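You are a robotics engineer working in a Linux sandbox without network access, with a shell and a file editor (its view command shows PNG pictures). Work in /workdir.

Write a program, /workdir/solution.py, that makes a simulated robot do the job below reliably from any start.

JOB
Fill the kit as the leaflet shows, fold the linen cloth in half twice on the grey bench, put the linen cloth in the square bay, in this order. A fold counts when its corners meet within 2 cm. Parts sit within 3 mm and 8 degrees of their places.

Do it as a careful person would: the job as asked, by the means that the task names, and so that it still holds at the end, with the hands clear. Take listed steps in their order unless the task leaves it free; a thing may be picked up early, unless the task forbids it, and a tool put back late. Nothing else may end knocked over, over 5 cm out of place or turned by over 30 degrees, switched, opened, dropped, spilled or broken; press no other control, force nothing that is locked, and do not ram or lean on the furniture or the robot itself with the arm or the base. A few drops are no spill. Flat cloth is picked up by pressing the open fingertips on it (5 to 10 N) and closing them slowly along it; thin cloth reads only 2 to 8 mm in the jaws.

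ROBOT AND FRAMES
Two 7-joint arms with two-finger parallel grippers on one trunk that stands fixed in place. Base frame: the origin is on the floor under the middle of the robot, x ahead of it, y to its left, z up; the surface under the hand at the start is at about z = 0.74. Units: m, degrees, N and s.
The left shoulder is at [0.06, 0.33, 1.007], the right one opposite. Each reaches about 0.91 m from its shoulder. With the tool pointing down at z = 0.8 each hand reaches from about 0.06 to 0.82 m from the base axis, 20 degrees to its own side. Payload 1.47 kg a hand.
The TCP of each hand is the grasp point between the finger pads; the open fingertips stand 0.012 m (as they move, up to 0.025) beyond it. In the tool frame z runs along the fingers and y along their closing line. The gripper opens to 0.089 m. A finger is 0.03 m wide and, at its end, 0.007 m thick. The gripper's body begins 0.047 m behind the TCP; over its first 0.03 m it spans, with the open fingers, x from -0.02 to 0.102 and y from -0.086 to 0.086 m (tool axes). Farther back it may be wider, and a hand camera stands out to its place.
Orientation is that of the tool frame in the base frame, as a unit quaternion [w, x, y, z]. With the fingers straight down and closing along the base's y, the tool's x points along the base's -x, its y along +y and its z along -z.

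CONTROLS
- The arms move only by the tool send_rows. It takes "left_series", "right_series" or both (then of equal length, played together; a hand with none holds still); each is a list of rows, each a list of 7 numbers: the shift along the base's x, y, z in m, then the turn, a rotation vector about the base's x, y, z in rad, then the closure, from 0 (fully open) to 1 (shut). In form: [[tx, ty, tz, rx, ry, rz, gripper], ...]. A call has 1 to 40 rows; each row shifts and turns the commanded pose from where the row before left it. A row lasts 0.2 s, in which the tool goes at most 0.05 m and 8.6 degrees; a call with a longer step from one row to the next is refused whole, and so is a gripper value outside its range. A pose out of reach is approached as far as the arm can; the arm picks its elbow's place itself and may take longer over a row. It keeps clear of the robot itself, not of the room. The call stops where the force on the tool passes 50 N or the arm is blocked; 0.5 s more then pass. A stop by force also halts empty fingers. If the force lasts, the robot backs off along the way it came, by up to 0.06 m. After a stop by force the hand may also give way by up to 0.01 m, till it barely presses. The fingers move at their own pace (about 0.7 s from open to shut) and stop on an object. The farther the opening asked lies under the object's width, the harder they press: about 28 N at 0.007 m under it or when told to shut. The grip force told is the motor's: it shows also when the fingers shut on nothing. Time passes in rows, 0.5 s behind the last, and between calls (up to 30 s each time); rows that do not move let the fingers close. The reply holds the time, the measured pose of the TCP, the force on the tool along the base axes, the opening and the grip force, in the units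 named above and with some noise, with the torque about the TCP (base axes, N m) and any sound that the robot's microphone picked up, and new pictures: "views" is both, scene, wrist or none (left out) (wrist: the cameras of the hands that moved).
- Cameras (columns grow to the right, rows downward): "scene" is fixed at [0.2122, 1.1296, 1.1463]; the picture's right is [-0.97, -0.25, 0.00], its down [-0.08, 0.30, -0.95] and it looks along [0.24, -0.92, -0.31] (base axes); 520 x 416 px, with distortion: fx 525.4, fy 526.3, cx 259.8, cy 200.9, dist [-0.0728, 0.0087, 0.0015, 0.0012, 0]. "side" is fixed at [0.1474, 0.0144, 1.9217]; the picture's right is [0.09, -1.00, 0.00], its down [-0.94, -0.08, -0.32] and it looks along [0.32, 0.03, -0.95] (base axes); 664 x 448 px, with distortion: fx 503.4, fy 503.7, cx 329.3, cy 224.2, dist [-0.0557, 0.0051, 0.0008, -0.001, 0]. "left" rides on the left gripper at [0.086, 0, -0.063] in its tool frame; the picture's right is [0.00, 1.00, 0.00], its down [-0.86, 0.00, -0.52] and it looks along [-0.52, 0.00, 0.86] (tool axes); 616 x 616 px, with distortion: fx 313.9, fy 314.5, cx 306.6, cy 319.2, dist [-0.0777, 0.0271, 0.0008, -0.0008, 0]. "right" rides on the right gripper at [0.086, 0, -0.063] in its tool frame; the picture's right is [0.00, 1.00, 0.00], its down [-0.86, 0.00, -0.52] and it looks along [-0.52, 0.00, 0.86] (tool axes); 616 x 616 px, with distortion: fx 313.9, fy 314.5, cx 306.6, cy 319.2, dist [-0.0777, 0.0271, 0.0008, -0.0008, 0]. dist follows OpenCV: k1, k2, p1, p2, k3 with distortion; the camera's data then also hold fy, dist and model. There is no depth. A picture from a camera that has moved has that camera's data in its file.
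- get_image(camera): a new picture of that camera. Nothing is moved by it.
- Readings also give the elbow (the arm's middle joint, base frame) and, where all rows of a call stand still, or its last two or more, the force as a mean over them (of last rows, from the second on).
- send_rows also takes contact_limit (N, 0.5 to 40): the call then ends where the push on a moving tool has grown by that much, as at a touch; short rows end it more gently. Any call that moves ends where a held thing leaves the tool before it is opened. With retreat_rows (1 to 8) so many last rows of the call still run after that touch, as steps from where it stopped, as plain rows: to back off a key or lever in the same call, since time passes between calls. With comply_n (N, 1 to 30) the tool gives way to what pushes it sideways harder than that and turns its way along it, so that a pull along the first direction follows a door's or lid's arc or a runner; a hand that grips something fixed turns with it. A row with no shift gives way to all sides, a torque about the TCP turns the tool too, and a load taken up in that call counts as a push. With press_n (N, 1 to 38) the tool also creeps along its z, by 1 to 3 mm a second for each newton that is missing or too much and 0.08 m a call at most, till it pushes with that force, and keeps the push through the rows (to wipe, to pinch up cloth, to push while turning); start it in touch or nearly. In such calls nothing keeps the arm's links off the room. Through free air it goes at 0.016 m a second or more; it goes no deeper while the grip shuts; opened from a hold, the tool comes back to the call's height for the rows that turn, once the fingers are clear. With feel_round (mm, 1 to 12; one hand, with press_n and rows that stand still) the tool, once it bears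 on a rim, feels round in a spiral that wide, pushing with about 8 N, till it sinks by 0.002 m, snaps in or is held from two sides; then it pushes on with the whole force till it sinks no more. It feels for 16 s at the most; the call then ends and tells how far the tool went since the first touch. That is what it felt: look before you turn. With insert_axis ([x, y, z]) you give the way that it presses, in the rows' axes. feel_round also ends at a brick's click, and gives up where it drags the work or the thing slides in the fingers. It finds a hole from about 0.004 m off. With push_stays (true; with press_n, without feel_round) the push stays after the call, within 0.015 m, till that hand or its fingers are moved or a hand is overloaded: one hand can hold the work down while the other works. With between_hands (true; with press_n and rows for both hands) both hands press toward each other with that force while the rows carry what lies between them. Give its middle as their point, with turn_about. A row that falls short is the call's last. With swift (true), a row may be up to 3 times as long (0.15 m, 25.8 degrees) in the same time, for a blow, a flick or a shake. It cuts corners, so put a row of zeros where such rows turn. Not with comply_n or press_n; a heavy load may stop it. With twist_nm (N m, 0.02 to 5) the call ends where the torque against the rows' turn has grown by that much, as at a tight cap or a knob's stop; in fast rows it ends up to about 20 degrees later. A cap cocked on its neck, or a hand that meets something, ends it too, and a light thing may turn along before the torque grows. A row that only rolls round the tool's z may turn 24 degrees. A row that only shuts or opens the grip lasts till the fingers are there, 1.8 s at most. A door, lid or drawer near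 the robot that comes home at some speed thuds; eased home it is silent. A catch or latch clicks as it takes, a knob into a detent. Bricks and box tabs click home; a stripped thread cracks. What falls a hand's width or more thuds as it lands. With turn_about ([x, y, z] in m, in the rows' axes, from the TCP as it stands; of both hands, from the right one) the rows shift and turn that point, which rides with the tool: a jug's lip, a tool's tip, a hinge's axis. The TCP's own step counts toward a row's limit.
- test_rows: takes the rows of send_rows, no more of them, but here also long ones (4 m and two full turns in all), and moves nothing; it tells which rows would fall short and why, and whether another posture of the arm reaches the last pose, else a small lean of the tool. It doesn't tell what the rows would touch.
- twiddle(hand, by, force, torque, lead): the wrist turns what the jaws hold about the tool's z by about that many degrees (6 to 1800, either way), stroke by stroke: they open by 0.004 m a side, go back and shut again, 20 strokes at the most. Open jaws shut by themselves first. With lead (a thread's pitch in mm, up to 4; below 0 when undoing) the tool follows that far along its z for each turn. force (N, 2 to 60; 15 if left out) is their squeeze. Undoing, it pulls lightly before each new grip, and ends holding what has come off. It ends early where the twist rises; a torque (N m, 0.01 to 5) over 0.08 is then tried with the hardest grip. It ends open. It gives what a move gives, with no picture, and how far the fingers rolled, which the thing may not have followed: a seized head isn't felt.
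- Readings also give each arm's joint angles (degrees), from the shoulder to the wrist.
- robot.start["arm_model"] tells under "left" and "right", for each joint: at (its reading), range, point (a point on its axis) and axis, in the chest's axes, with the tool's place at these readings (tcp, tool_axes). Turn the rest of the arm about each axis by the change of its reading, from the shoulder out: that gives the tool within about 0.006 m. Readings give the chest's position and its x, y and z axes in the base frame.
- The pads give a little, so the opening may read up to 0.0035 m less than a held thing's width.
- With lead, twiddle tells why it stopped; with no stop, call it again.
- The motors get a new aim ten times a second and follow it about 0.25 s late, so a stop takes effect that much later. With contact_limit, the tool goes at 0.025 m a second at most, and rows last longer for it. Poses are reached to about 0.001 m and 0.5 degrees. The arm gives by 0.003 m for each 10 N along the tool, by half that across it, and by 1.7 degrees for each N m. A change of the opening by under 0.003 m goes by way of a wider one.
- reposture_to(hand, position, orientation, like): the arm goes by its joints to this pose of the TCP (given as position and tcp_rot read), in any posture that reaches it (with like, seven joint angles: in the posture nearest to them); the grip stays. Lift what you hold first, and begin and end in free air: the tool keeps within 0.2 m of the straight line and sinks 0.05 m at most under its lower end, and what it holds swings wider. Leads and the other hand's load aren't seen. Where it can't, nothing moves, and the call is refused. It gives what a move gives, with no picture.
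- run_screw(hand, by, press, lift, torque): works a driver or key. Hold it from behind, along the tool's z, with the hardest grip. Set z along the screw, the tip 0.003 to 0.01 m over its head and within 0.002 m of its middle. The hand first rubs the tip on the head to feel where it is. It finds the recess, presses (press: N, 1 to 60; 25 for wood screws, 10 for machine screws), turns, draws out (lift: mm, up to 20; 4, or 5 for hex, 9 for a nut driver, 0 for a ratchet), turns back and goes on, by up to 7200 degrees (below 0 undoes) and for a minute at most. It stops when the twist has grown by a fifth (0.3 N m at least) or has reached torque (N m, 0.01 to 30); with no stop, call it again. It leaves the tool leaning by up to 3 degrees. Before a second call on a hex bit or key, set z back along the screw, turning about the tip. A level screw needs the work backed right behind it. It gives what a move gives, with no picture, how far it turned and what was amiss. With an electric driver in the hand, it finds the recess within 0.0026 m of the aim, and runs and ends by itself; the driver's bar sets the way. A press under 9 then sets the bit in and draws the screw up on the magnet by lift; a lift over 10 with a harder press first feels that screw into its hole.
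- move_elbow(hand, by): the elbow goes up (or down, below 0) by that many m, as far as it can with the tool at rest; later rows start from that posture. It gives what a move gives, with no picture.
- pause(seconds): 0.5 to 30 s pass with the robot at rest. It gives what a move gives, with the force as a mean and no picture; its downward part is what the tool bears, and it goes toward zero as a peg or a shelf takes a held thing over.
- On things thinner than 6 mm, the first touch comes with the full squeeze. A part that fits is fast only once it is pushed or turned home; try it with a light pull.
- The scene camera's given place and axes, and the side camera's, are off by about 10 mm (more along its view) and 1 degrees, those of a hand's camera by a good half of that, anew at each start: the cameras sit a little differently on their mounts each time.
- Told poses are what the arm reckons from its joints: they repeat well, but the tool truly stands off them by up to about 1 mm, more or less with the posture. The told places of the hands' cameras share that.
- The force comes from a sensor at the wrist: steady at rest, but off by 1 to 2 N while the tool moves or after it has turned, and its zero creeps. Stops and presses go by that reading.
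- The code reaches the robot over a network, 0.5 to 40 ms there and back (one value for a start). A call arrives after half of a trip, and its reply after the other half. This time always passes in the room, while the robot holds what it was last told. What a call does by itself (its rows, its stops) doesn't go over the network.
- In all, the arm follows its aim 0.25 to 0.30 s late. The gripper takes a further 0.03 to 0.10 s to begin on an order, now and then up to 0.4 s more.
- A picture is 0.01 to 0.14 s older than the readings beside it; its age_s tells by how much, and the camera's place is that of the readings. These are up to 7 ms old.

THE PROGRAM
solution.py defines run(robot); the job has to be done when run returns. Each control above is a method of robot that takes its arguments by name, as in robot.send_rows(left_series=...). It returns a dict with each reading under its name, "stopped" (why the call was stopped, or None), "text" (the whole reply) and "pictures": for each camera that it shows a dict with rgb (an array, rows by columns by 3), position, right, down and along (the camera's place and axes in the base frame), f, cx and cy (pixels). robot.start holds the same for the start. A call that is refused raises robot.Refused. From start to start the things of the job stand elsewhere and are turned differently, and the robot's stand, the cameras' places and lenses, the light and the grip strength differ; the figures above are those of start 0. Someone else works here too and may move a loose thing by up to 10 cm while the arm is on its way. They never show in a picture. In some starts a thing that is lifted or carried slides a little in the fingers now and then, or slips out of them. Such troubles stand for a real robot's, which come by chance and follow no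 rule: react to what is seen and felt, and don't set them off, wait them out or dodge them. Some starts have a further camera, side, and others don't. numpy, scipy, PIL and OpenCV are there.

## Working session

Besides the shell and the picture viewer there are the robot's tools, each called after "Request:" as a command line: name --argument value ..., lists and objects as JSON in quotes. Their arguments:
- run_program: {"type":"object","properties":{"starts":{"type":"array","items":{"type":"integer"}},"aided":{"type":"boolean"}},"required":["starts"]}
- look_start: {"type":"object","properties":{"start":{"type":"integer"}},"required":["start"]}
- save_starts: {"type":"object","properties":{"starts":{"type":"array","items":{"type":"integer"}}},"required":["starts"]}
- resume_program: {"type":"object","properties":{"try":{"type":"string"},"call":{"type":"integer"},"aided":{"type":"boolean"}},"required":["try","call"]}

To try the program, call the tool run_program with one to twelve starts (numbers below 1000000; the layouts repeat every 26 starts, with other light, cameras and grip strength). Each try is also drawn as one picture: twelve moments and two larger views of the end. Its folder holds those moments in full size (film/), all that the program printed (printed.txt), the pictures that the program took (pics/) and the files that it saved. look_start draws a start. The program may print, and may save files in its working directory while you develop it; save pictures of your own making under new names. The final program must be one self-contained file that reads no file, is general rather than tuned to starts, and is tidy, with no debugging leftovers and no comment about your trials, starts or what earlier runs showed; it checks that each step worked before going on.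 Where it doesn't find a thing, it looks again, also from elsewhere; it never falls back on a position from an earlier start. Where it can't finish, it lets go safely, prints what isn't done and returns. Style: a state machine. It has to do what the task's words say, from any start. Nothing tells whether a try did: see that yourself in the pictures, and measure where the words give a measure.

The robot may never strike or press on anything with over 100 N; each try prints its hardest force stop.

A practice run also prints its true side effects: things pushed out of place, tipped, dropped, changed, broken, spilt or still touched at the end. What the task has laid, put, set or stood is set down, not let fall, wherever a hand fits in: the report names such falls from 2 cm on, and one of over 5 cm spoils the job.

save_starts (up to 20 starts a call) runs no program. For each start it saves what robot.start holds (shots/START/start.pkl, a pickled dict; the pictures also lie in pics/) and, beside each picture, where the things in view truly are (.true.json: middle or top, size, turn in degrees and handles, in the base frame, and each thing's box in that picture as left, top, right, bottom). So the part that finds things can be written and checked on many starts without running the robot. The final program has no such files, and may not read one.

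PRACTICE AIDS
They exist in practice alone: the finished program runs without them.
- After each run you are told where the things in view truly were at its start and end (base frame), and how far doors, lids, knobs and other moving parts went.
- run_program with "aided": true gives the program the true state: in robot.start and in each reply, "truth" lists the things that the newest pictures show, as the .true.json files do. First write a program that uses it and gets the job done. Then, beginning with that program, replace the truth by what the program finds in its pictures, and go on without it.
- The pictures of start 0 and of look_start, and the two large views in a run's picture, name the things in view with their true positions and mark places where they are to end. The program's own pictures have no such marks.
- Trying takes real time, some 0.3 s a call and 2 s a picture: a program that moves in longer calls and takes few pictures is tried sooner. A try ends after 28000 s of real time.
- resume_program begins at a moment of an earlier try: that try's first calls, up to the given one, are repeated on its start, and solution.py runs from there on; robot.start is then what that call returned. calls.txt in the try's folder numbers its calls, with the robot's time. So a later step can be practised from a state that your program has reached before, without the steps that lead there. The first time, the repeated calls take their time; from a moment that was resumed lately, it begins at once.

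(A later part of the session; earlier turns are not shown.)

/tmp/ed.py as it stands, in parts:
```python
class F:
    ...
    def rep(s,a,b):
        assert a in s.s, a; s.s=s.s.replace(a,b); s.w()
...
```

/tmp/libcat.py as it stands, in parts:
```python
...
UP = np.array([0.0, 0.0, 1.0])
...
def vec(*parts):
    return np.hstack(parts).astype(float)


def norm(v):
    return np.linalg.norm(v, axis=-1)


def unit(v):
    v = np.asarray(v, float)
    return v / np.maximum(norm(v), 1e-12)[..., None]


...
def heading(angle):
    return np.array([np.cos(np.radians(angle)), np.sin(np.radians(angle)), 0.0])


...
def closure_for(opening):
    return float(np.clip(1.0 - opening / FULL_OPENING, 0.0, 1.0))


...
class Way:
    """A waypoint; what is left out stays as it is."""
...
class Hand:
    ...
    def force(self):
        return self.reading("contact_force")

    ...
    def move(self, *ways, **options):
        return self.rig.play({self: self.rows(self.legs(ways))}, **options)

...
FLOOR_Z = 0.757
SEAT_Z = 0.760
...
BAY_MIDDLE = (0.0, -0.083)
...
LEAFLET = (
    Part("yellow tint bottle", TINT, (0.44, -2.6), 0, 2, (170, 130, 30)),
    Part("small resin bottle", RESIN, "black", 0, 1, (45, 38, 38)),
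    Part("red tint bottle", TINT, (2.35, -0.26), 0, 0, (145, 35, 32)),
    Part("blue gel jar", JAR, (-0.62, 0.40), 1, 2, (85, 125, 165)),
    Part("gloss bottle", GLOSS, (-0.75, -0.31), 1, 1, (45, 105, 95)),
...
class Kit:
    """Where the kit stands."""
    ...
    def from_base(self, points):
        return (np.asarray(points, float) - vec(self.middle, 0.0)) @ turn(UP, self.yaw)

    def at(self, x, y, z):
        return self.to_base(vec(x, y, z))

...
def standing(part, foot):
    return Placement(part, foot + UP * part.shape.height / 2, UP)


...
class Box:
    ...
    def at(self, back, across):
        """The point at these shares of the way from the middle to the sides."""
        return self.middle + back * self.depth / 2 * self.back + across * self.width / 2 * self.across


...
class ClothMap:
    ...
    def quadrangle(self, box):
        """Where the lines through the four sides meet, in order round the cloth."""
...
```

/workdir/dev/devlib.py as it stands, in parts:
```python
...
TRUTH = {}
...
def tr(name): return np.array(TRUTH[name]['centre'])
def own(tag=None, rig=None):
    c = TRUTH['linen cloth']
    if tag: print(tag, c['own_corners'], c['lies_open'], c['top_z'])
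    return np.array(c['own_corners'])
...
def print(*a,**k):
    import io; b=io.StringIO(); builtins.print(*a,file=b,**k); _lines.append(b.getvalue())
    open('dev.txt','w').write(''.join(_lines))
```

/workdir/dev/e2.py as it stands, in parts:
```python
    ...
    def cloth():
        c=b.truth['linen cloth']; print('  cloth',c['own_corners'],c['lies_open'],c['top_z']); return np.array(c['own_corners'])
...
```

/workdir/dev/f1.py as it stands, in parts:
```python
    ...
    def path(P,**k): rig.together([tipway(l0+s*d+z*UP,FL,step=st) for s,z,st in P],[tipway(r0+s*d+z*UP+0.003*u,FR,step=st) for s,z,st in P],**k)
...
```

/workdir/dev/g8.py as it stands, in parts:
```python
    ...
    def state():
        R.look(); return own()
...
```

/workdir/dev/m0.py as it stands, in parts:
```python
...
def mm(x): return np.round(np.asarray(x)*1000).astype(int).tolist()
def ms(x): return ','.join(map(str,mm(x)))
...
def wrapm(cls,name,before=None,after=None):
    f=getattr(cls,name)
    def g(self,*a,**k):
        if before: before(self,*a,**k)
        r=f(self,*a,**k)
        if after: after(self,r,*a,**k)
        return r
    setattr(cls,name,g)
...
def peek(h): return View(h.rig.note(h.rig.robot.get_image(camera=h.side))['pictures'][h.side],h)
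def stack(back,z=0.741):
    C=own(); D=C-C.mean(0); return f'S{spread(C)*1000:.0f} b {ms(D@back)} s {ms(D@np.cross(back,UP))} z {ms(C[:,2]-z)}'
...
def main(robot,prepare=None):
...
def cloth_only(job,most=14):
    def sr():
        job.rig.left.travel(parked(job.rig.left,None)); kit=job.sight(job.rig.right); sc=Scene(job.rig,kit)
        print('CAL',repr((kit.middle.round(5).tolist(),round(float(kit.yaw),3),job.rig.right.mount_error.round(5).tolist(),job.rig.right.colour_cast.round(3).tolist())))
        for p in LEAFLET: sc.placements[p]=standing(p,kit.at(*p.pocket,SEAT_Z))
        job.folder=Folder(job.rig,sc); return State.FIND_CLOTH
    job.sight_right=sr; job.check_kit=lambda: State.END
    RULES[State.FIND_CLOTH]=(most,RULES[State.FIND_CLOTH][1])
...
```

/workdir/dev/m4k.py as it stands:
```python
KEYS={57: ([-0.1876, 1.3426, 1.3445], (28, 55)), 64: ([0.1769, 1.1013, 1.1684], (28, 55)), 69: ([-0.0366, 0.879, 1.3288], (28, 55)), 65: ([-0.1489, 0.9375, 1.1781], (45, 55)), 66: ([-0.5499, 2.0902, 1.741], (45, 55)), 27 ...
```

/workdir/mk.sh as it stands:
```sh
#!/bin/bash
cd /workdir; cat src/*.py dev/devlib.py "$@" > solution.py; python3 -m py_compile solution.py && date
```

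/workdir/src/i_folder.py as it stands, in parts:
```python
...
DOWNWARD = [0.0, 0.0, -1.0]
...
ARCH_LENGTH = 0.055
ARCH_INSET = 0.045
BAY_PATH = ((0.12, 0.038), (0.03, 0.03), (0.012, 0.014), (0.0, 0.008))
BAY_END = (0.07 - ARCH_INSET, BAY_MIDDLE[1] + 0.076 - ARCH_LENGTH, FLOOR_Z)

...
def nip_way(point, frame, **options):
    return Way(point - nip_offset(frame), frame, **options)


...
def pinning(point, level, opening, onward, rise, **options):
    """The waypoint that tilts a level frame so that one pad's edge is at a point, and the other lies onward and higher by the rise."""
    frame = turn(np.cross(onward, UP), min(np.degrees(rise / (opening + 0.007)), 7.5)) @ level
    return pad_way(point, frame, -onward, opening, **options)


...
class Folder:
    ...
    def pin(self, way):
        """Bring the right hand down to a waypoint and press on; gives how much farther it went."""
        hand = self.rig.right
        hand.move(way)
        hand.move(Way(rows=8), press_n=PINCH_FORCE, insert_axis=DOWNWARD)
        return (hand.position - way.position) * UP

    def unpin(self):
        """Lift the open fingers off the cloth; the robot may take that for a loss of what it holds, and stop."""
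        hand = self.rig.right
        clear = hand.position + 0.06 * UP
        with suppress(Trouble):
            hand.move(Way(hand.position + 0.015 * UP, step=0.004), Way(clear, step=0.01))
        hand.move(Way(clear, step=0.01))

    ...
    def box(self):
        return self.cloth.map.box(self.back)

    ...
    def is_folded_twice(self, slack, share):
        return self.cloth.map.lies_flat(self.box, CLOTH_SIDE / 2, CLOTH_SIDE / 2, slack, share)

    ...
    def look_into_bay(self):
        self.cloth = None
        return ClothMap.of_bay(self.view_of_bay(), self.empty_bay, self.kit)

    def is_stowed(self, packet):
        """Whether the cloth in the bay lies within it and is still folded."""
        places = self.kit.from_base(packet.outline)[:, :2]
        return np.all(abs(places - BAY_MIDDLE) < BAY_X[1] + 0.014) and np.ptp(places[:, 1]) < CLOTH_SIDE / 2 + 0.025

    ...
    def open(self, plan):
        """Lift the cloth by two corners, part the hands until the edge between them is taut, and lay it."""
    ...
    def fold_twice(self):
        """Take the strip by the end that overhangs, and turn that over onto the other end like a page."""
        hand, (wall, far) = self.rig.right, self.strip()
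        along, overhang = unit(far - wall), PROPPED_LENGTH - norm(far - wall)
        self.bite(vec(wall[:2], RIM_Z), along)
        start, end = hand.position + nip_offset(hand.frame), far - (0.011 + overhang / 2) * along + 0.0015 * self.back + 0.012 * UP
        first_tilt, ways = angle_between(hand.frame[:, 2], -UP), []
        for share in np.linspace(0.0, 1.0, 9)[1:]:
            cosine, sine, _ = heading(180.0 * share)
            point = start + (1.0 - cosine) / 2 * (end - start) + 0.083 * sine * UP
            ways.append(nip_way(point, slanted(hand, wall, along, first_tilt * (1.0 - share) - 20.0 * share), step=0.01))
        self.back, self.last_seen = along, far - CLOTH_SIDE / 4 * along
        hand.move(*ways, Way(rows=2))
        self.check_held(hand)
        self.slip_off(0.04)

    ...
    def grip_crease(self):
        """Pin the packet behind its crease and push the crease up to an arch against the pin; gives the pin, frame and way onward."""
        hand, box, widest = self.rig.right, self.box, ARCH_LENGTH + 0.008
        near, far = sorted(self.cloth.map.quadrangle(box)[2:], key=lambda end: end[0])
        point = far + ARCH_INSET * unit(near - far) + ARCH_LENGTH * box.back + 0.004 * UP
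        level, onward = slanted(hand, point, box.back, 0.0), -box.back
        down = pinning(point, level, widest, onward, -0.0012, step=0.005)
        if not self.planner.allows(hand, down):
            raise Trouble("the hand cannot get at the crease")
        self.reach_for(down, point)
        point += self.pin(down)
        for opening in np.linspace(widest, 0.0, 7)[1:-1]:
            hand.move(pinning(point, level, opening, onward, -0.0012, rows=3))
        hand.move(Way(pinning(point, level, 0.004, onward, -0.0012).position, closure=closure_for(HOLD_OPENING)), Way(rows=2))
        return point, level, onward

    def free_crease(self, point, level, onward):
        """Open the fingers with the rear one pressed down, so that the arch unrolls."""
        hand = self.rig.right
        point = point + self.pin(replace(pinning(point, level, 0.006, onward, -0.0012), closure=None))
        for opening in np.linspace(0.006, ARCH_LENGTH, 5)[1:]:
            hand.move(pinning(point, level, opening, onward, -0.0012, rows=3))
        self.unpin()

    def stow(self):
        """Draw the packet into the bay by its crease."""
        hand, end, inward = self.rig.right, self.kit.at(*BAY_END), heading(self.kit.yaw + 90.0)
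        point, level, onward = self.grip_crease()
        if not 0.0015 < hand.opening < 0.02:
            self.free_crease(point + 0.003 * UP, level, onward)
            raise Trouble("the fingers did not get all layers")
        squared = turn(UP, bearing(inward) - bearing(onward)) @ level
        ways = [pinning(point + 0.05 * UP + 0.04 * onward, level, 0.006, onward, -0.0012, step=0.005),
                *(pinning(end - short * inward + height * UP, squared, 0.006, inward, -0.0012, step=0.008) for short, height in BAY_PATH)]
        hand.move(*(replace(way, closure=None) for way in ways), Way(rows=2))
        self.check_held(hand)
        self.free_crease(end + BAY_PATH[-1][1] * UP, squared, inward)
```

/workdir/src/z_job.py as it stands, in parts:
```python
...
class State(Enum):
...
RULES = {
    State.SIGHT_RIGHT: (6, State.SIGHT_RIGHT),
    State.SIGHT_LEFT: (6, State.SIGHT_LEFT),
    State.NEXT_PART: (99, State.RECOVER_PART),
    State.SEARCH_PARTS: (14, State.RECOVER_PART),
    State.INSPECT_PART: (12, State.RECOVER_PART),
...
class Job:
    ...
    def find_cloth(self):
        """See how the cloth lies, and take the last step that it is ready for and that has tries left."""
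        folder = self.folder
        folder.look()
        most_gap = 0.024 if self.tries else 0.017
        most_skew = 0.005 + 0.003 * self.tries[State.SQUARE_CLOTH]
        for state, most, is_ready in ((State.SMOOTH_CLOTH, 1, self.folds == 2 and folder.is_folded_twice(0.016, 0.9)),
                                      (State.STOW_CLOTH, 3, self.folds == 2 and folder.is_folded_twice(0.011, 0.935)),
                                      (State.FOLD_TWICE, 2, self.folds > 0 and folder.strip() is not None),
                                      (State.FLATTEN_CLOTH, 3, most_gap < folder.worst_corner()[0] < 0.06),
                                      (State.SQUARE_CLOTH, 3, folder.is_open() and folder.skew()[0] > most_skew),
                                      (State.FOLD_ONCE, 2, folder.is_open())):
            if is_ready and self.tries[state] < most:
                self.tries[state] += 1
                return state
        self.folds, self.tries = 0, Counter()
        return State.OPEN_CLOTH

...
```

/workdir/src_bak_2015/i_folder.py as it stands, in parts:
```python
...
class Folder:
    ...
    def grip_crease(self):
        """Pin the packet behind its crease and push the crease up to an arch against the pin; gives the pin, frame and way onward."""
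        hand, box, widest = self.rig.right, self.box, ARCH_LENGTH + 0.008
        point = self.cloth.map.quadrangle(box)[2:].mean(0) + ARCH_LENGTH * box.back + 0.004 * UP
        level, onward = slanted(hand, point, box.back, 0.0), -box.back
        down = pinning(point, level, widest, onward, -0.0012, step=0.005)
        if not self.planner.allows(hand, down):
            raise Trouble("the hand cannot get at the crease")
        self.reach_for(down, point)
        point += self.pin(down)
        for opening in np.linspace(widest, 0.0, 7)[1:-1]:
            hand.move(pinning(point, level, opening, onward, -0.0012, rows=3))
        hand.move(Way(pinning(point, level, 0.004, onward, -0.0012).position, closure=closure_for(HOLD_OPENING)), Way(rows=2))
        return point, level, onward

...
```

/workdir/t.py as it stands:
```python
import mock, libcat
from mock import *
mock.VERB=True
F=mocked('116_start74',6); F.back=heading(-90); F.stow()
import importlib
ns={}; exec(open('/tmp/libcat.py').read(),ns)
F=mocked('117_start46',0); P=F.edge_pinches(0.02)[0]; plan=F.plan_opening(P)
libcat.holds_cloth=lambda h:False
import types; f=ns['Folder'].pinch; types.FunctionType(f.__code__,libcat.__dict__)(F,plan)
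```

```bash
cd /workdir; W=170 ./st 118 | grep -E '^==|grip|   in |free|iron|stroke|bay' | head -90; sed -n 425,450p src/i_folder.py; cat src/b_motion.py | sed -n 1,285p
```

```text
== 118_start27
   grip 4.0 F6 S16 b 4,1,5,-9 s -1,-4,1,5 z 0,2,3,9 y -346 top 30
   in 3.6 F-0 S22 b 6,2,5,-13 s 1,-3,1,2 z 0,2,3,11 y -63 top 34
   free 50.0 F0 S21 b 6,2,5,-12 s 1,-4,1,3 z 0,2,3,10 y -67 top 27
   ironed 55.2 F0 S23 b 6,2,5,-15 s 0,-4,-1,4 z 0,2,4,9 y -61 top 17
   stroke3 4.0 F0 S22 b 6,2,5,-14 s 0,-4,0,5 z 0,2,4,9 y -73 top 15
  bay True 169,151 -94,-86 75,65 FINAL S22 b 6,2,5,-14 s 0,-4,0,5 z 1,3,5,10 at -63,-73
   stroke1.5 3.2 F0 S23 b 6,1,5,-14 s -1,-4,-1,5 z 0,2,3,9 y -74 top 15
== 118_start31
   grip 9.2 F8 S12 b 0,-2,-1,2 s 0,0,-1,0 z 4,0,12,5 y -343 top 28
   in 9.2 F-0 S23 b 4,4,-13,4 s -1,-3,4,-2 z 4,0,14,5 y -65 top 33
   free 50.5 F-0 S22 b 4,3,-13,4 s -1,-2,5,-2 z 4,0,14,5 y -64 top 21
   ironed 54.8 F-0 S27 b 5,5,-16,5 s -2,-3,6,-2 z 5,0,15,5 y -57 top 21
   stroke3 4.3 F-0 S26 b 5,4,-15,5 s -1,-3,7,-2 z 4,0,14,5 y -69 top 21
  bay True 168,153 -94,-83 74,70 FINAL S26 b 5,4,-15,5 s -1,-3,7,-2 z 5,1,15,6 at -65,-69
   stroke1.5 4.0 F0 S26 b 5,5,-14,5 s -2,-3,7,-3 z 4,0,14,5 y -70 top 21
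== 118_start42
   grip 7.9 F7 S10 b -1,-2,2,1 s -1,0,1,0 z 0,0,1,10 y -344 top 29
   in 4.3 F-0 S20 b 5,2,5,-11 s -2,-1,-1,3 z 0,1,1,11 y -61 top 31
   free 50.2 F0 S19 b 4,2,5,-11 s -2,-1,-1,3 z 0,1,2,11 y -65 top 26
   ironed 55.1 F0 S27 b 6,4,6,-17 s -3,-3,-3,8 z 0,1,2,10 y -51 top 20
   stroke3 3.3 F0 S28 b 7,4,7,-16 s -3,-3,-2,8 z 0,1,2,11 y -64 top 21
  bay True 116,130 -72,-68 44,62 FINAL S28 b 7,4,7,-16 s -3,-3,-2,8 z 1,2,3,12 at -57,-64
   stroke1.5 4.0 F0 S27 b 7,4,7,-16 s -3,-3,-3,8 z 0,1,2,10 y -64 top 20
== 118_start46
   grip 3.9 F7 S12 b 3,-2,3,-4 s 1,-1,1,1 z 0,1,8,10 y -341 top 32
   in 3.9 F0 S18 b 5,0,4,-9 s 1,-1,0,0 z 0,1,10,11 y -64 top 34
   free 50.4 F1 S18 b 5,1,5,-9 s 0,-1,0,0 z 0,1,9,12 y -66 top 28
   ironed 55.5 F1 S20 b 6,1,5,-10 s 0,-1,0,1 z 0,1,9,12 y -30 top 25
   stroke3 4.5 F1 S20 b 5,1,4,-11 s 0,-1,0,1 z 0,1,9,12 y -42 top 23
  bay True 136,125 -76,-46 60,79 FINAL S20 b 5,1,4,-11 s 0,-1,0,1 z 1,2,10,13 at -64,-42
   stroke1.5 4.5 F0 S21 b 5,1,4,-11 s 1,-2,-1,2 z 0,1,9,13 y -42 top 22
== 118_start48
   grip 4.8 F7 S14 b 2,2,4,-7 s 1,0,1,-1 z 0,1,2,11 y -336 top 30
   in 4.4 F0 S18 b 4,2,5,-10 s 3,1,0,-3 z 1,2,3,12 y -64 top 31
   free 50.0 F0 S17 b 4,2,5,-10 s 2,0,0,-2 z 1,2,3,11 y -65 top 24
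   ironed 54.8 F0 S21 b 4,3,6,-13 s 2,0,-2,0 z 2,3,3,12 y -62 top 17
   stroke3 3.2 F0 S19 b 4,2,5,-12 s 3,0,-2,0 z 2,3,3,12 y -75 top 15
  bay True 151,151 -78,-87 73,64 FINAL S19 b 4,2,5,-12 s 3,0,-2,0 z 3,4,4,13 at -61,-75
   stroke1.5 3.2 F0 S19 b 4,2,5,-12 s 2,0,-3,0 z 2,3,3,12 y -76 top 14
== 118_start57
   grip 3.9 F7 S12 b 2,1,2,-4 s -1,-3,2,1 z 0,1,2,11 y -336 top 31
   in 3.9 F-1 S19 b 5,2,4,-11 s 1,-2,2,0 z 0,1,1,11 y -65 top 34
   free 49.6 F-1 S19 b 5,2,4,-11 s 1,-3,1,1 z 0,1,1,11 y -66 top 26
   ironed 55.2 F-0 S24 b 6,3,5,-15 s 0,-3,0,2 z 0,1,2,12 y -59 top 18
   stroke3 3.9 F-1 S24 b 6,3,5,-14 s 1,-4,-1,4 z 0,1,1,12 y -71 top 16
  bay True 171,149 -95,-80 76,69 FINAL S24 b 6,3,5,-14 s 1,-4,-1,4 z 1,2,2,13 at -61,-71
   stroke1.5 3.1 F-0 S23 b 6,3,5,-13 s 0,-3,0,4 z 0,1,1,12 y -71 top 16
== 118_start64
   grip 9.6 F6 S11 b 0,0,2,-1 s 0,-3,3,1 z 0,1,1,11 y -343 top 29
   in 9.3 F0 S22 b 6,2,5,-13 s -2,-5,2,5 z 0,1,2,10 y -69 top 32
   free 49.6 F-0 S21 b 5,2,5,-13 s -1,-4,1,5 z 0,1,2,10 y -66 top 24
   ironed 54.7 F0 S25 b 6,3,6,-15 s -2,-5,0,7 z 0,1,2,10 y -59 top 24
   stroke3 3.5 F-0 S24 b 6,3,6,-14 s -2,-4,-1,8 z 1,1,2,10 y -71 top 22
  bay True 161,148 -79,-78 82,70 FINAL S24 b 6,3,6,-14 s -2,-4,-1,8 z 2,2,3,11 at -58,-71
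   stroke1.5 2.9 F-0 S24 b 6,2,6,-14 s -3,-6,-1,8 z 1,1,2,10 y -72 top 22
== 118_start65
   grip 11.9 F6 S11 b -2,-2,2,2 s -1,-3,2,2 z 0,1,4,10 y -349 top 28
   in 8.3 F5 S19 b 12,-4,-4,-4 s -5,-1,5,2 z 3,0,4,10 y -48 top 39
   free 49.5 F-1 S14 b 8,-5,-1,-1 s -4,-2,5,1 z 0,1,5,10 y -51 top 32
   ironed 54.8 F-1 S22 b 10,-2,0,-9 s -5,-2,4,3 z 1,1,5,10 y -42 top 23
   stroke3 4.0 F-0 S21 b 10,-2,0,-8 s -5,-2,4,3 z 1,1,5,10 y -54 top 23
  bay True 167,137 -94,-65 73,72 FINAL S21 b 10,-2,0,-8 s -5,-2,4,3 z 2,2,6,11 at -66,-54
   stroke1.5 4.3 F-0 S20 b 10,-2,0,-7 s -5,-2,4,3 z 1,1,5,10 y -54 top 22
== 118_start66
   grip 8.3 F6 S15 b -4,-4,6,2 s 5,0,-2,-3 z 0,1,1,11 y -338 top 33
   in 7.6 F0 S17 b 3,-1,6,-9 s 4,0,-2,0 z 0,1,3,10 y -62 top 37
   free 50.2 F-0 S17 b 2,0,7,-8 s 3,-1,-3,0 z 0,1,3,10 y -63 top 22
   ironed 55.1 F0 S20 b 3,0,7,-11 s 4,-1,-3,1 z 0,1,3,10 y -60 top 19
   stroke3 4.0 F-0 S21 b 3,1,7,-10 s 3,-1,-4,2 z 0,1,3,11 y -73 top 19
  bay True 152,158 -78,-90 74,68 FINAL S21 b 3,1,7,-10 s 3,-1,-4,2 z 1,2,4,12 at -61,-73
   stroke1.5 3.3 F-0 S21 b 3,0,7,-11 s 3,-1,-4,3 z 0,1,3,11 y -72 top 18
== 118_start69
   grip 10.6 F4 S12 b 2,-1,2,-2 s 1,-3,-1,3 z 0,1,2,11 y -354 top 24
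   in 10.3 F-0 S44 b 23,-4,-2,-18 s -5,-2,1,7 z 19,3,4,10 y -70 top 28
   free 50.5 F0 S40 b 20,-3,-1,-17 s -6,-2,1,7 z 18,1,2,10 y -70 top 24
   ironed 54.7 F-0 S59 b 30,-3,-1,-26 s -7,-2,0,10 z 3,1,2,10 y -59 top 31
   stroke3 2.7 F0 S47 b 21,0,2,-22 s -7,-3,-1,10 z 2,1,1,10 y -68 top 30
  bay False 194,199 -103,-107 91,92 FINAL S47 b 21,0,2,-22 s -7,-3,-1,10 z 3,2,2,11 at -57,-68
   stroke1.5 3.0 F0 S48 b 21,-1,1,-22 s -7,-3,-1,12 z 0,1,2,10 y -67 top 27
== 118_start72
   grip 4.3 F7 S12 b 2,-3,3,-3 s 2,-1,0,0 z 0,2,8,11 y -343 top 31
   in 4.3 F0 S20 b 5,1,4,-11 s 3,0,-1,0 z 0,2,11,12 y -62 top 34
   free 49.7 F0 S19 b 4,1,4,-10 s 3,0,-1,0 z 0,2,10,12 y -65 top 29
   ironed 54.8 F0 S24 b 6,1,5,-13 s 2,-1,-2,0 z 0,2,10,14 y -45 top 20
   stroke3 3.2 F0 S24 b 6,1,5,-13 s 2,-1,-2,1 z 0,2,9,14 y -57 top 21
  bay True 155,90 -96,-71 59,19 FINAL S24 b 6,1,5,-13 s 2,-1,-2,1 z 1,3,10,15 at -64,-57
   stroke1.5 4.1 F0 S24 b 7,1,5,-13 s 2,-1,-2,1 z 0,2,9,14 y -57 top 22
== 118_start74
        hand.move(pinning(point + 0.05 * UP, level, 0.008, onward, rise, rows=4))
        point = point + self.pin(pinning(point, level, 0.008, onward, rise, step=0.008))
        for opening in np.linspace(0.008, length, 6)[1:]:
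            hand.move(pinning(point, level, opening, onward, rise, rows=2))
        hand.move(pinning(point, level, length, onward, -0.001, rows=6), Way(rows=4), press_n=6.0, insert_axis=DOWNWARD)
        self.unpin()

    def iron_on_bench(self, start, onward, length, rise):
        middle = self.on_surface(start + length / 2 * onward)
        stance, = self.hover_over([Pinch(self.rig.right, middle, bearing(onward) + 90.0, length, slack=15.0)])
        self.check_unmoved(stance.hand, middle)
        level = stance.ways[0].frame
        onward = level[:, 1] * np.sign(level[:, 1] @ onward)
        self.iron(middle - length / 2 * onward + 0.008 * UP, level, length, onward, rise)

    def slide(self, strokes):
        """Press shut fingers on the cloth and draw it along; each stroke is a hand, a point and a shift."""
        stances = self.hover_over([Pinch(hand, self.on_surface(point), bearing(shift) + 90.0, 0.004, slack=60.0, shift=shift)
                                   for hand, point, shift in strokes])
        self.rig.together({stance.hand: [stance.way(0, 0.004, step=0.015)] for stance in stances})
        self.rig.together({hand: [Way(rows=8), Way(hand.position + shift, step=0.003), Way(rows=3)] for hand, _, shift in strokes},
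                          press_n=6.0, insert_axis=DOWNWARD)
        self.rig.together({hand: [Way(hand.position + HOVER * UP, step=0.02)] for hand, _, _ in strokes})
        self.withdraw_left()

    def let_go(self):
# --------------------------------------------------------------------------
# Arms
# --------------------------------------------------------------------------

FULL_OPENING = 0.0887
TIP_BEYOND_TCP = 0.025
WRIST_BEHIND_TCP = 0.247
WRIST_OFFSET = 0.076
# How far the wrist may be from the shoulder; folded closer, the right arm would put its elbow out to the wall.
WRIST_RANGE = {"left": (0.165, 0.640), "right": (0.215, 0.640)}
UPPER_ARM, FOREARM = 0.298, 0.351
ROW_SHIFT = 0.04
ROW_TURN = 8.0
ROWS_PER_CALL = 40


def closure_for(opening):
    return float(np.clip(1.0 - opening / FULL_OPENING, 0.0, 1.0))


def tip_beyond(opening):
    """The fingers swing: the wider they stand, the less they reach beyond the TCP."""
    return TIP_BEYOND_TCP - 9.3 * (opening / 2 - 0.007) ** 2


def gripper_boxes(opening):
    """The gripper as boxes in the tool frame, each as its low and its high corner."""
    half, tip = opening / 2, tip_beyond(opening)
    finger = [((-0.0155, half, tip - 0.010), (0.0155, half + 0.0075, tip)),
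              ((-0.0160, half, tip - 0.050), (0.0160, half + 0.0135, tip - 0.010)),
              ((-0.0160, half, tip - 0.058), (0.0160, half + 0.0300, tip - 0.044)),
              ((-0.0160, half, tip - 0.100), (0.0160, half + 0.0500, tip - 0.056))]
    mirrored = [((low[0], -high[1], low[2]), (high[0], -low[1], high[2])) for low, high in finger]
    body = [((-0.024, -0.052, -0.080), (0.024, 0.052, -0.046)),
            ((-0.057, -0.052, -0.250), (0.060, 0.052, -0.078)),
            ((0.060, -0.026, -0.120), (0.106, 0.026, -0.060))]
    return np.array(finger + mirrored + body)


def gripper_points(position, frame, opening):
    boxes = gripper_boxes(opening)
    shares = np.array(list(itertools.product((0, 0.25, 0.5, 0.75, 1), (0, 0.5, 1), (0, 0.5, 1))))
    return position + (boxes[:, :1] + shares * (boxes[:, 1:] - boxes[:, :1])).reshape(-1, 3) @ frame.T


class Chain:
    """An arm's joints, from the model that the robot tells at the start."""

    def __init__(self, model, chest):
        self.rest = vec(model["at"])
        self.points = np.array(model["point"]) + vec(chest)
        self.axes = unit(model["axis"])
        self.limits = np.array(model["range"]).T
        self.tcp, self.frame = vec(model["tcp"]) + vec(chest), np.array(model["tool_axes"]).T

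    def pose(self, angles):
        """Place and frame of the tool, and point and axis of each joint."""
        frame, shift, points, axes = np.eye(3), np.zeros(3), [], []
        for point, axis, angle in zip(self.points, self.axes, angles - self.rest):
            points.append(frame @ point + shift)
            axes.append(frame @ axis)
            frame = frame @ turn(axis, angle)
            shift = points[-1] - frame @ point
        return frame @ self.tcp + shift, frame @ self.frame, np.array(points), np.array(axes)

    def solve(self, position, frame, angles, free=np.ones(7)):
        """Joint angles for a pose, found from the given ones; None if there are none."""
        for _ in range(60):
            at, turned, points, axes = self.pose(angles)
            error = vec(position - at, 0.3 * to_rotvec(frame @ turned.T))
            if norm(error) < 1e-3:
                return angles
            jacobian = np.vstack([np.cross(axes, at - points).T, 0.3 * axes.T]) * free
            step = jacobian.T @ np.linalg.solve(jacobian @ jacobian.T + 1e-4 * np.eye(6), error)
            angles = np.clip(angles + np.degrees(step) * min(1.0, 0.3 / (abs(step).max() + 1e-9)), *self.limits)
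        return None

    def elbow(self, angles):
        return self.pose(angles)[2][2]


@dataclass
class Way:
    """A waypoint; what is left out stays as it is."""
    position: np.ndarray = None
    frame: np.ndarray = None
    closure: float = None
    step: float = ROW_SHIFT
    rows: int = 1


class Hand:
    """One arm with its gripper and camera; keeps track of the commanded pose."""

    def __init__(self, rig, side):
        self.rig, self.side = rig, side
        model = rig.state["arm_model"][side]
        self.chain = Chain(model, rig.state["chest position"])
        self.shoulder = self.chain.points[0]
        self.mirror = np.sign(self.chain.axes[0, 2])
        self.closure = closure_for(self.opening)
        self.mount_error, self.colour_cast = np.zeros(6), np.zeros(2)
        self.resync()

    def reading(self, name):
        return np.array(self.rig.state[f"{self.side}_{name}"], float)

    @property
    def opening(self):
        return float(self.reading("opening"))

    @property
    def force(self):
        return self.reading("contact_force")

    def measured(self):
        w, x, y, z = self.reading("tcp_rot")
        return self.reading("position"), Rotation.from_quat([x, y, z, w]).as_matrix()

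    def resync(self):
        self.position, self.frame = self.measured()

    def azimuth(self, position, frame):
        return bearing(position - WRIST_BEHIND_TCP * frame[:, 2] - self.shoulder)

    def roll(self, position, frame):
        """How far a pose turns the last joint from the middle of its range."""
        return wrap(yaw_and_swing(frame)[0] - self.azimuth(position, frame) - 180.0)

    def reach_margin(self, position, frame):
        """Distance by which a pose lies inside the arm's range."""
        along = frame[:, 2]
        arm = position - WRIST_BEHIND_TCP * along - self.shoulder
        ahead = arm @ along
        span = np.hypot(ahead, norm(arm - ahead * along) - WRIST_OFFSET)
        least, most = WRIST_RANGE[self.side]
        return min(span - least, most - span)

    def skeleton(self, position, frame):
        """Points along the middle of the links from the elbow to the gripper, with the elbow high."""
        along = frame[:, 2]
        knuckle = position - WRIST_BEHIND_TCP * along
        wrist = knuckle + WRIST_OFFSET * unit(np.cross(along, np.cross(along, knuckle - self.shoulder)))
        span, outward = norm(wrist - self.shoulder), unit(wrist - self.shoulder)
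        ahead = min((UPPER_ARM ** 2 - FOREARM ** 2 + span ** 2) / (2 * span), UPPER_ARM)
        elbow = self.shoulder + ahead * outward + np.sqrt(UPPER_ARM ** 2 - ahead ** 2) * unit(UP - outward[2] * outward)
        return np.vstack([np.linspace(elbow, wrist, 9), np.linspace(knuckle, position - 0.11 * along, 4)])

    def can_take(self, position, frame, margin=0.0):
        return self.reach_margin(position, frame) > margin and abs(self.roll(position, frame)) < 160.0

    def within_reach(self, way, margin=0.02):
        """The waypoint, drawn in or out as far as the arm's range asks."""
        outward = heading(bearing(way.position - self.shoulder))
        for shift in sorted(np.arange(-0.3, 0.2, 0.01), key=abs):
            if self.reach_margin(way.position + shift * outward, way.frame) > margin:
                return replace(way, position=way.position + shift * outward)
        raise Trouble("a pose was out of reach")

    def legs(self, ways):
        """Start and end of each leg, with yaws unwound so that the last joint stays in range."""
        yaw, tip = yaw_and_swing(self.frame)
        middle = self.azimuth(self.position, self.frame) - 180.0
        guess = middle - self.mirror * self.reading("joint angles")[6]
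        here = vec(self.position, guess + wrap(yaw - guess), tip, self.closure)
        frame, legs = self.frame, []
        for way in ways:
            there = here.copy()
            if way.position is not None:
                there[:3] = way.position
            if way.frame is not None:
                frame = way.frame
                yaw, there[4:7] = yaw_and_swing(frame)
                middle += wrap(self.azimuth(there[:3], frame) - 180.0 - middle)
                there[3] = middle + wrap(yaw - middle)
            if way.closure is not None:
                there[7] = way.closure
            turned = abs(there[3] - here[3]) + np.degrees(norm(there[4:7] - here[4:7]))
            count = max(way.rows, norm(there[:3] - here[:3]) / way.step, turned / ROW_TURN)
            legs.append((here, there, int(np.ceil(count - 1e-6))))
            here = there
        return legs

    def halfway(self, way):
        at = np.mean(self.legs([way])[0][:2], 0)
        return replace(way, position=at[:3], frame=from_rotvec(at[4:7]) @ tool_frame(at[3]))

    def rows(self, legs):
        """Rows for send_rows, each with the commanded pose it leads to."""
        position, frame, rows = self.position, self.frame, []
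        for here, there, count in legs:
            for share in np.arange(1, count + 1) / count:
                at = here + (there - here) * share
                new_frame = from_rotvec(at[4:7]) @ tool_frame(at[3])
                row = vec(at[:3] - position, to_rotvec(new_frame @ frame.T), np.clip(at[7], 0.0, 1.0))
                position, frame = at[:3], new_frame
                rows.append((row.tolist(), position, frame))
        return rows

    def move(self, *ways, **options):
        return self.rig.play({self: self.rows(self.legs(ways))}, **options)

    def easy_posture(self, position, frame):
        """Joint angles for a pose, with the elbow high and not outside the shoulder."""
        def awkwardness(angles):
            elbow = self.chain.elbow(angles) - self.shoulder
            return 4.0 * max(0.0, -self.mirror * elbow[1]) + abs(angles[2]) / 1000.0

        azimuth, roll = self.azimuth(position, frame), self.roll(position, frame)
        postures = []
        for twist in (0.0, -20.0, 20.0, -40.0, 40.0):
            guess = vec(self.mirror * azimuth - twist, 0, twist, 90, 0, 80, -self.mirror * roll)
            postures.append(self.chain.solve(position, frame, guess, free=vec(1, 1, 0, 1, 1, 1, 1)))
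        return min((angles for angles in postures if angles is not None), key=awkwardness, default=None)

    def travel(self, way):
        """A long move through free air that ends in an easy posture."""
        angles = self.easy_posture(way.position, way.frame)
        if angles is None:
            raise Trouble("a pose was out of reach")
        x, y, z, w = Rotation.from_matrix(way.frame).as_quat()
        try:
            reply = self.rig.note(self.rig.robot.reposture_to(
                hand=self.side, position=way.position.tolist(), orientation=[w, x, y, z], like=angles.tolist()))
        except self.rig.robot.Refused as refusal:
            raise Trouble(f"move refused: {refusal}") from None
        self.resync()
        if reply["stopped"]:
            raise Trouble(reply["stopped"])

    def feasible(self, *ways):
        rows = [row for row, _, _ in self.rows(self.legs(ways))][:ROWS_PER_CALL]
        reply = self.rig.robot.test_rows(**{f"{self.side}_series": rows})
        return "would fall short" not in reply["text"]

    def look(self):
        self.rig.wait(0.5)
        reply = self.rig.note(self.rig.robot.get_image(camera=self.side))
        return View(reply["pictures"][self.side], self)


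class Rig:
    """The robot with its latest readings."""

    def __init__(self, robot):
        self.robot = robot
        self.state = dict(robot.start)
        self.left, self.right = Hand(self, "left"), Hand(self, "right")

    def note(self, reply):
        self.state.update(reply)
        return reply

    def wait(self, seconds):
        self.note(self.robot.pause(seconds=seconds))

    def together(self, ways, **options):
        """Move the hands so that each passes its waypoints at the same moments as the other."""
        legs = {hand: hand.legs(own) for hand, own in ways.items()}
        counts = np.max([[leg[2] for leg in own] for own in legs.values()], 0)
        return self.play({hand: hand.rows([(*leg[:2], count) for leg, count in zip(own, counts)])
                          for hand, own in legs.items()}, **options)

    def play(self, plans, **options):
        """Send the rows.  True where a touch that was asked for ended the move."""
        for first in range(0, len(next(iter(plans.values()))), ROWS_PER_CALL):
            part = {hand: rows[first:first + ROWS_PER_CALL] for hand, rows in plans.items()}
            series = {f"{hand.side}_series": [row[0] for row in rows] for hand, rows in part.items()}
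            try:
                reply = self.note(self.robot.send_rows(views="none", **series, **options))
            except self.robot.Refused as refusal:
                raise Trouble(f"move refused: {refusal}") from None
            short = "out of reach" in reply["text"]
            for hand, rows in part.items():
                row, hand.position, hand.frame = rows[-1]
                hand.closure = row[6]
                if reply["stopped"] or short or "press_n" in options:
                    hand.resync()
            if reply["stopped"] and ("as much as was asked" in reply["stopped"] or "feel_round" in options):
                return True
            if reply["stopped"] or short:
                raise Trouble(reply["stopped"] or "a pose was out of reach")
        return False
```

```bash
cd /workdir; cat > /tmp/e1.py <<'E'
from ed import F
f=F('i_folder.py')
f.rep("ARCH_INSET = 0.045\n","")
f.rep("BAY_END = (0.07 - ARCH_INSET, BAY_MIDDLE[1] + 0.076 - ARCH_LENGTH, FLOOR_Z)","BAY_END = (0.0, BAY_MIDDLE[1] + 0.076 - ARCH_LENGTH, FLOOR_Z)")
f.rep("""        near, far = sorted(self.cloth.map.quadrangle(box)[2:], key=lambda end: end[0])
        point = far + ARCH_INSET * unit(near - far) + ARCH_LENGTH * box.back + 0.004 * UP
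""","""        point = self.cloth.map.quadrangle(box)[2:].mean(0) + ARCH_LENGTH * box.back + 0.004 * UP
""")
f.rep("far - (0.011 + overhang / 2) * along","far - (0.007 + overhang / 2) * along")
f.rep("if not 0.0015 < hand.opening < 0.02:","if not 0.003 < hand.opening < 0.02:")
f.rep("""        ways = [pinning(point + 0.05 * UP + 0.04 * onward, level, 0.006, onward, -0.0012, step=0.005),
                *(pinning(end - short * inward + height * UP, squared, 0.006, inward, -0.0012, step=0.008) for short, height in BAY_PATH)]
""","""        path = [end - short * inward + height * UP for short, height in BAY_PATH]
        ways = [pinning(point + 0.05 * UP + 0.04 * onward, level, 0.006, onward, -0.0012, step=0.005),
                *(pinning(place, squared, 0.006, inward, -0.0012, step=0.008) for place in path)]
""")
f.rep("self.free_crease(end + BAY_PATH[-1][1] * UP, squared, inward)","self.free_crease(path[-1], squared, inward)")
f=F('z_job.py')
f.rep("is_folded_twice(0.011, 0.935)","is_folded_twice(0.015, 0.93)")
f.rep("is_folded_twice(0.016, 0.9)","is_folded_twice(0.019, 0.9)")
E
cat /tmp/ed.py; PYTHONPATH=/tmp python3 /tmp/e1.py
python3 - <<'E'
import re
exec(open('/workdir/dev/m4k.py').read())
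V={57:(72,18),69:(72,18),42:(72,18),64:(72,0),27:(72,0),46:(72,0),65:(55,18),31:(55,18),66:(55,0),38:(55,0),72:None,43:None}
open('/workdir/dev/m5k.py','w').write('KEYS='+repr({s:(KEYS[s][0],V[s]) for s in V})+'\n')
E
cat > dev/m5.py <<'E'
def show(tag,F):
    h=F.rig.right; peek(h); inbay=F.kit.from_base(h.position)[1]>-0.2; z=0.758 if inbay else 0.741
    print(f'   {tag} {h.opening*1000:.1f} F{h.force[2]:.0f}',stack(heading(-90),z),'at',ms(F.kit.from_base(own().mean(0))[:2]-BAY_MIDDLE),'top',mm(TRUTH['linen cloth']['top_z']-z))
wrapm(Folder,'grip_crease',after=lambda F,r:show('grip',F))
def _more(F,r,point,level,onward):
    show('free',F); h=F.rig.right
    if F.kit.from_base(point)[1]>-0.2:
        p=F.kit.at(0.0,BAY_MIDDLE[1]+(0.006 if HELD else 0.022),FLOOR_Z+0.004)
        for d in ((0.0,0.006,0.008) if HELD else (0.014,0.007,0.007)):
            h.move(nip_way(p+0.05*UP,level,closure=closure_for(0.004),rows=4)); F.pin(nip_way(p+0.003*UP,level,step=0.008))
            if d: h.move(Way(h.position-d*onward,step=0.003),Way(rows=3),press_n=6.0,insert_axis=DOWNWARD)
            F.unpin(); show(f'slid{d*1000:.0f}',F); p=p-d*onward
        F.is_stowed(F.look_into_bay())
wrapm(Folder,'free_crease',before=lambda F,*a:show('in',F),after=_more)
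def _ck(Fi,r):
    if 'class kit' not in TRUTH: print('  kit',r); return
    k=Kit(tr('class kit')[:2],TRUTH['class kit']['yaw']+90.0)
    E=np.array([[*(tr(p.name)-standing(p,k.at(*p.pocket,SEAT_Z)).middle)*1000,TRUTH[p.name]['tilt']] for p in LEAFLET])
    print('  KIT',r,'xy %.1f z %.1f tilt %.0f'%(norm(E[:,:2]).max(),abs(E[:,2]).max(),E[:,3].max()))
wrapm(Filler,'check_kit',after=_ck)
def prep(job):
    global ARCH_LENGTH,BAY_END,BAY_PATH,HELD
    p=vec(job.rig.robot.start['pictures']['scene']['position'])
    s=min(KEYS,key=lambda s:norm(p-KEYS[s][0])); print('VARIANT',s,KEYS[s][1])
    if KEYS[s][1] is None:
        job.find_cloth=lambda: State.END
        for n in ('next_part','recover_part'):
            def w(f): return lambda: State.END if job.rig.state['t']>480 else f()
            setattr(job,n,w(getattr(job,n)))
        return
    ARCH_LENGTH,HELD=np.array(KEYS[s][1])/1000
    BAY_END = (0.0, BAY_MIDDLE[1] + 0.076 - ARCH_LENGTH, FLOOR_Z)
    if HELD: BAY_PATH+=((HELD/2,0.008),(HELD,0.008))
    cloth_only(job,30)
    job.check_bay=job.give_up=lambda: State.END
    for n in ('open_cloth','drape_cloth','flatten_cloth','square_cloth'):
        def w(f): return lambda: State.END if job.visits[State.FOLD_ONCE,None] or job.rig.state['t']>260 else f()
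        setattr(job,n,w(getattr(job,n)))
    f0=job.fold_once
    job.fold_once=lambda: State.END if job.rig.state['t']>285 else f0()
    RULES[State.STOW_CLOTH]=(1,State.END)
def run(robot): main(robot,prep)
E
./mk.sh dev/m0.py dev/m5k.py dev/m5.py; cat /tmp/t.py; diff src_bak_2015/i_folder.py src/i_folder.py | head -120
```

```text
class F:
    def __init__(s,n): s.p='/workdir/'+(n if '/' in n else 'src/'+n); s.s=open(s.p).read()
    def sub(s,a,b,new):
        i=s.s.index(a); j=s.s.index(b,i) if b else len(s.s); s.s=s.s[:i]+new+s.s[j:]; s.w()
    def rep(s,a,b):
        assert a in s.s, a; s.s=s.s.replace(a,b); s.w()
    def w(s): open(s.p,'w').write(s.s)
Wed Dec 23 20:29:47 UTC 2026
import mock
from mock import *
for r in ('118_start57','118_start69'):
    V,kit=loadrun(r); k=len(looks(V))-1
    F=mocked(r,k); mock.VERB=r.endswith('69'); F.back=heading(-90); print(F.is_folded_twice(0.011,0.935)); F.stow()
36c36
< BAY_END = (0.0, BAY_MIDDLE[1] + 0.027, FLOOR_Z)
---
> BAY_END = (0.0, BAY_MIDDLE[1] + 0.076 - ARCH_LENGTH, FLOOR_Z)
652c652
<         start, end = hand.position + nip_offset(hand.frame), far - (0.011 + overhang / 2) * along + 0.0015 * self.back + 0.012 * UP
---
>         start, end = hand.position + nip_offset(hand.frame), far - (0.007 + overhang / 2) * along + 0.0015 * self.back + 0.012 * UP
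684,691d683
<     def stroke(self, point, level, shift, force=3.0):
<         """Draw the top layer along with the right hand's shut fingers."""
<         hand = self.rig.right
<         hand.move(nip_way(point + 0.05 * UP, level, closure=closure_for(0.004), rows=4), nip_way(point, level, step=0.008))
<         hand.move(Way(rows=12), press_n=force, insert_axis=DOWNWARD)
<         hand.move(Way(hand.position + shift, step=0.002), Way(rows=2))
<         self.unpin()
< 
693c685
<         """Open the fingers with the rear one pressed down, iron the arch, and take back what the arch has drawn in of the top layer."""
---
>         """Open the fingers with the rear one pressed down, so that the arch unrolls."""
696c688
<         for opening in np.linspace(0.006, 0.05, 5)[1:]:
---
>         for opening in np.linspace(0.006, ARCH_LENGTH, 5)[1:]:
699,700d690
<         self.iron(point - 0.02 * onward + 0.006 * UP, level, 0.055, onward, 0.0035)
<         self.stroke(point - 0.04 * onward + 0.035 * np.cross(UP, onward) + 0.006 * UP, level, -0.012 * onward)
706c696
<         if not 0.003 < hand.opening < 0.018:
---
>         if not 0.003 < hand.opening < 0.02:
709a700
>         path = [end - short * inward + height * UP for short, height in BAY_PATH]
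711c702
<                 *(pinning(end - short * inward + height * UP, squared, 0.006, inward, -0.0012, step=0.008) for short, height in BAY_PATH)]
---
>                 *(pinning(place, squared, 0.006, inward, -0.0012, step=0.008) for place in path)]
714c705
<         self.free_crease(end + BAY_PATH[-1][1] * UP, squared, inward)
---
>         self.free_crease(path[-1], squared, inward)
```

```bash
cd /workdir; sed -i "s/F.unpin(); show(f'slid{d\*1000:.0f}',F); p=p-d\*onward/F.unpin(); show(f'slid{d*1000:.0f}',F); p=F.kit.at(-0.02,BAY_MIDDLE[1]-0.035,FLOOR_Z+0.004)/" dev/m5.py; grep -n "slid" dev/m5.py; ./mk.sh dev/m0.py dev/m5k.py dev/m5.py; timeout 100 ./py /tmp/t.py 2>&1 | tail -30
```

```text
12:            F.unpin(); show(f'slid{d*1000:.0f}',F); p=F.kit.at(-0.02,BAY_MIDDLE[1]-0.035,FLOOR_Z+0.004)
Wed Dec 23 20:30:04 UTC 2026
True
True
    right 1 [ 0.5429 -0.2215  0.9802] 110.0 [-3.5 -1.4  0. ] 0.063 {}
    right 5 [ 0.5139 -0.1903  0.7829] -174.0 [-1.  -0.1  0. ] 0.063 {}
    right 4 [ 0.5139 -0.1903  0.7629] -174.0 [-1.  -0.1  0. ] 0.063 {}
    right 8 [ 0.5139 -0.1903  0.7629] -174.0 [-1.  -0.1  0. ] 0.063 {'press_n': 7.0, 'insert_axis': [0.0, 0.0, -1.0]}
    right 3 [ 0.5145 -0.1954  0.765 ] -174.0 [-1.1 -0.1  0. ] 0.0525 {}
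    right 3 [ 0.515  -0.2005  0.7667] -174.0 [-1.4 -0.2  0. ] 0.042 {}
    right 3 [ 0.5156 -0.2055  0.7678] -174.0 [-1.8 -0.2  0. ] 0.0315 {}
    right 3 [ 0.5161 -0.2104  0.7684] -174.0 [-2.4 -0.3  0. ] 0.021 {}
    right 3 [ 0.5167 -0.215   0.7686] -174.0 [-3.9 -0.4  0. ] 0.0105 {}
    right 3 [ 0.5169 -0.2173  0.7684] -174.0 [-3.9 -0.4  0. ] 0.001 {}
    right 40 [0.5622 0.0184 0.8135] 180.0 [-5.3  0.   0. ] 0.001 {}
    right 11 [0.5622 0.0709 0.7895] 180.0 [-5.3  0.   0. ] 0.001 {}
    right 1 [0.5622 0.0709 0.7895] 180.0 [-5.3  0.   0. ] 0.001 {}
    right 8 [0.5622 0.0709 0.7895] 180.0 [-5.3  0.   0. ] 0.001 {'press_n': 7.0, 'insert_axis': [0.0, 0.0, -1.0]}
    right 3 [0.5622 0.0759 0.7895] 180.0 [-2.7  0.   0. ] 0.0182 {}
    right 3 [0.5622 0.0816 0.7889] 180.0 [-1.8  0.   0. ] 0.0305 {}
    right 3 [0.5622 0.0875 0.7876] 180.0 [-1.4  0.   0. ] 0.0428 {}
    right 3 [0.5622 0.0935 0.7856] 180.0 [-1.1  0.   0. ] 0.055 {}
    right 9 [0.5622 0.0935 0.8456] 180.0 [-1.1  0.   0. ] 0.055 {}
    right 1 [0.5622 0.0935 0.8456] 180.0 [-1.1  0.   0. ] 0.055 {}
```

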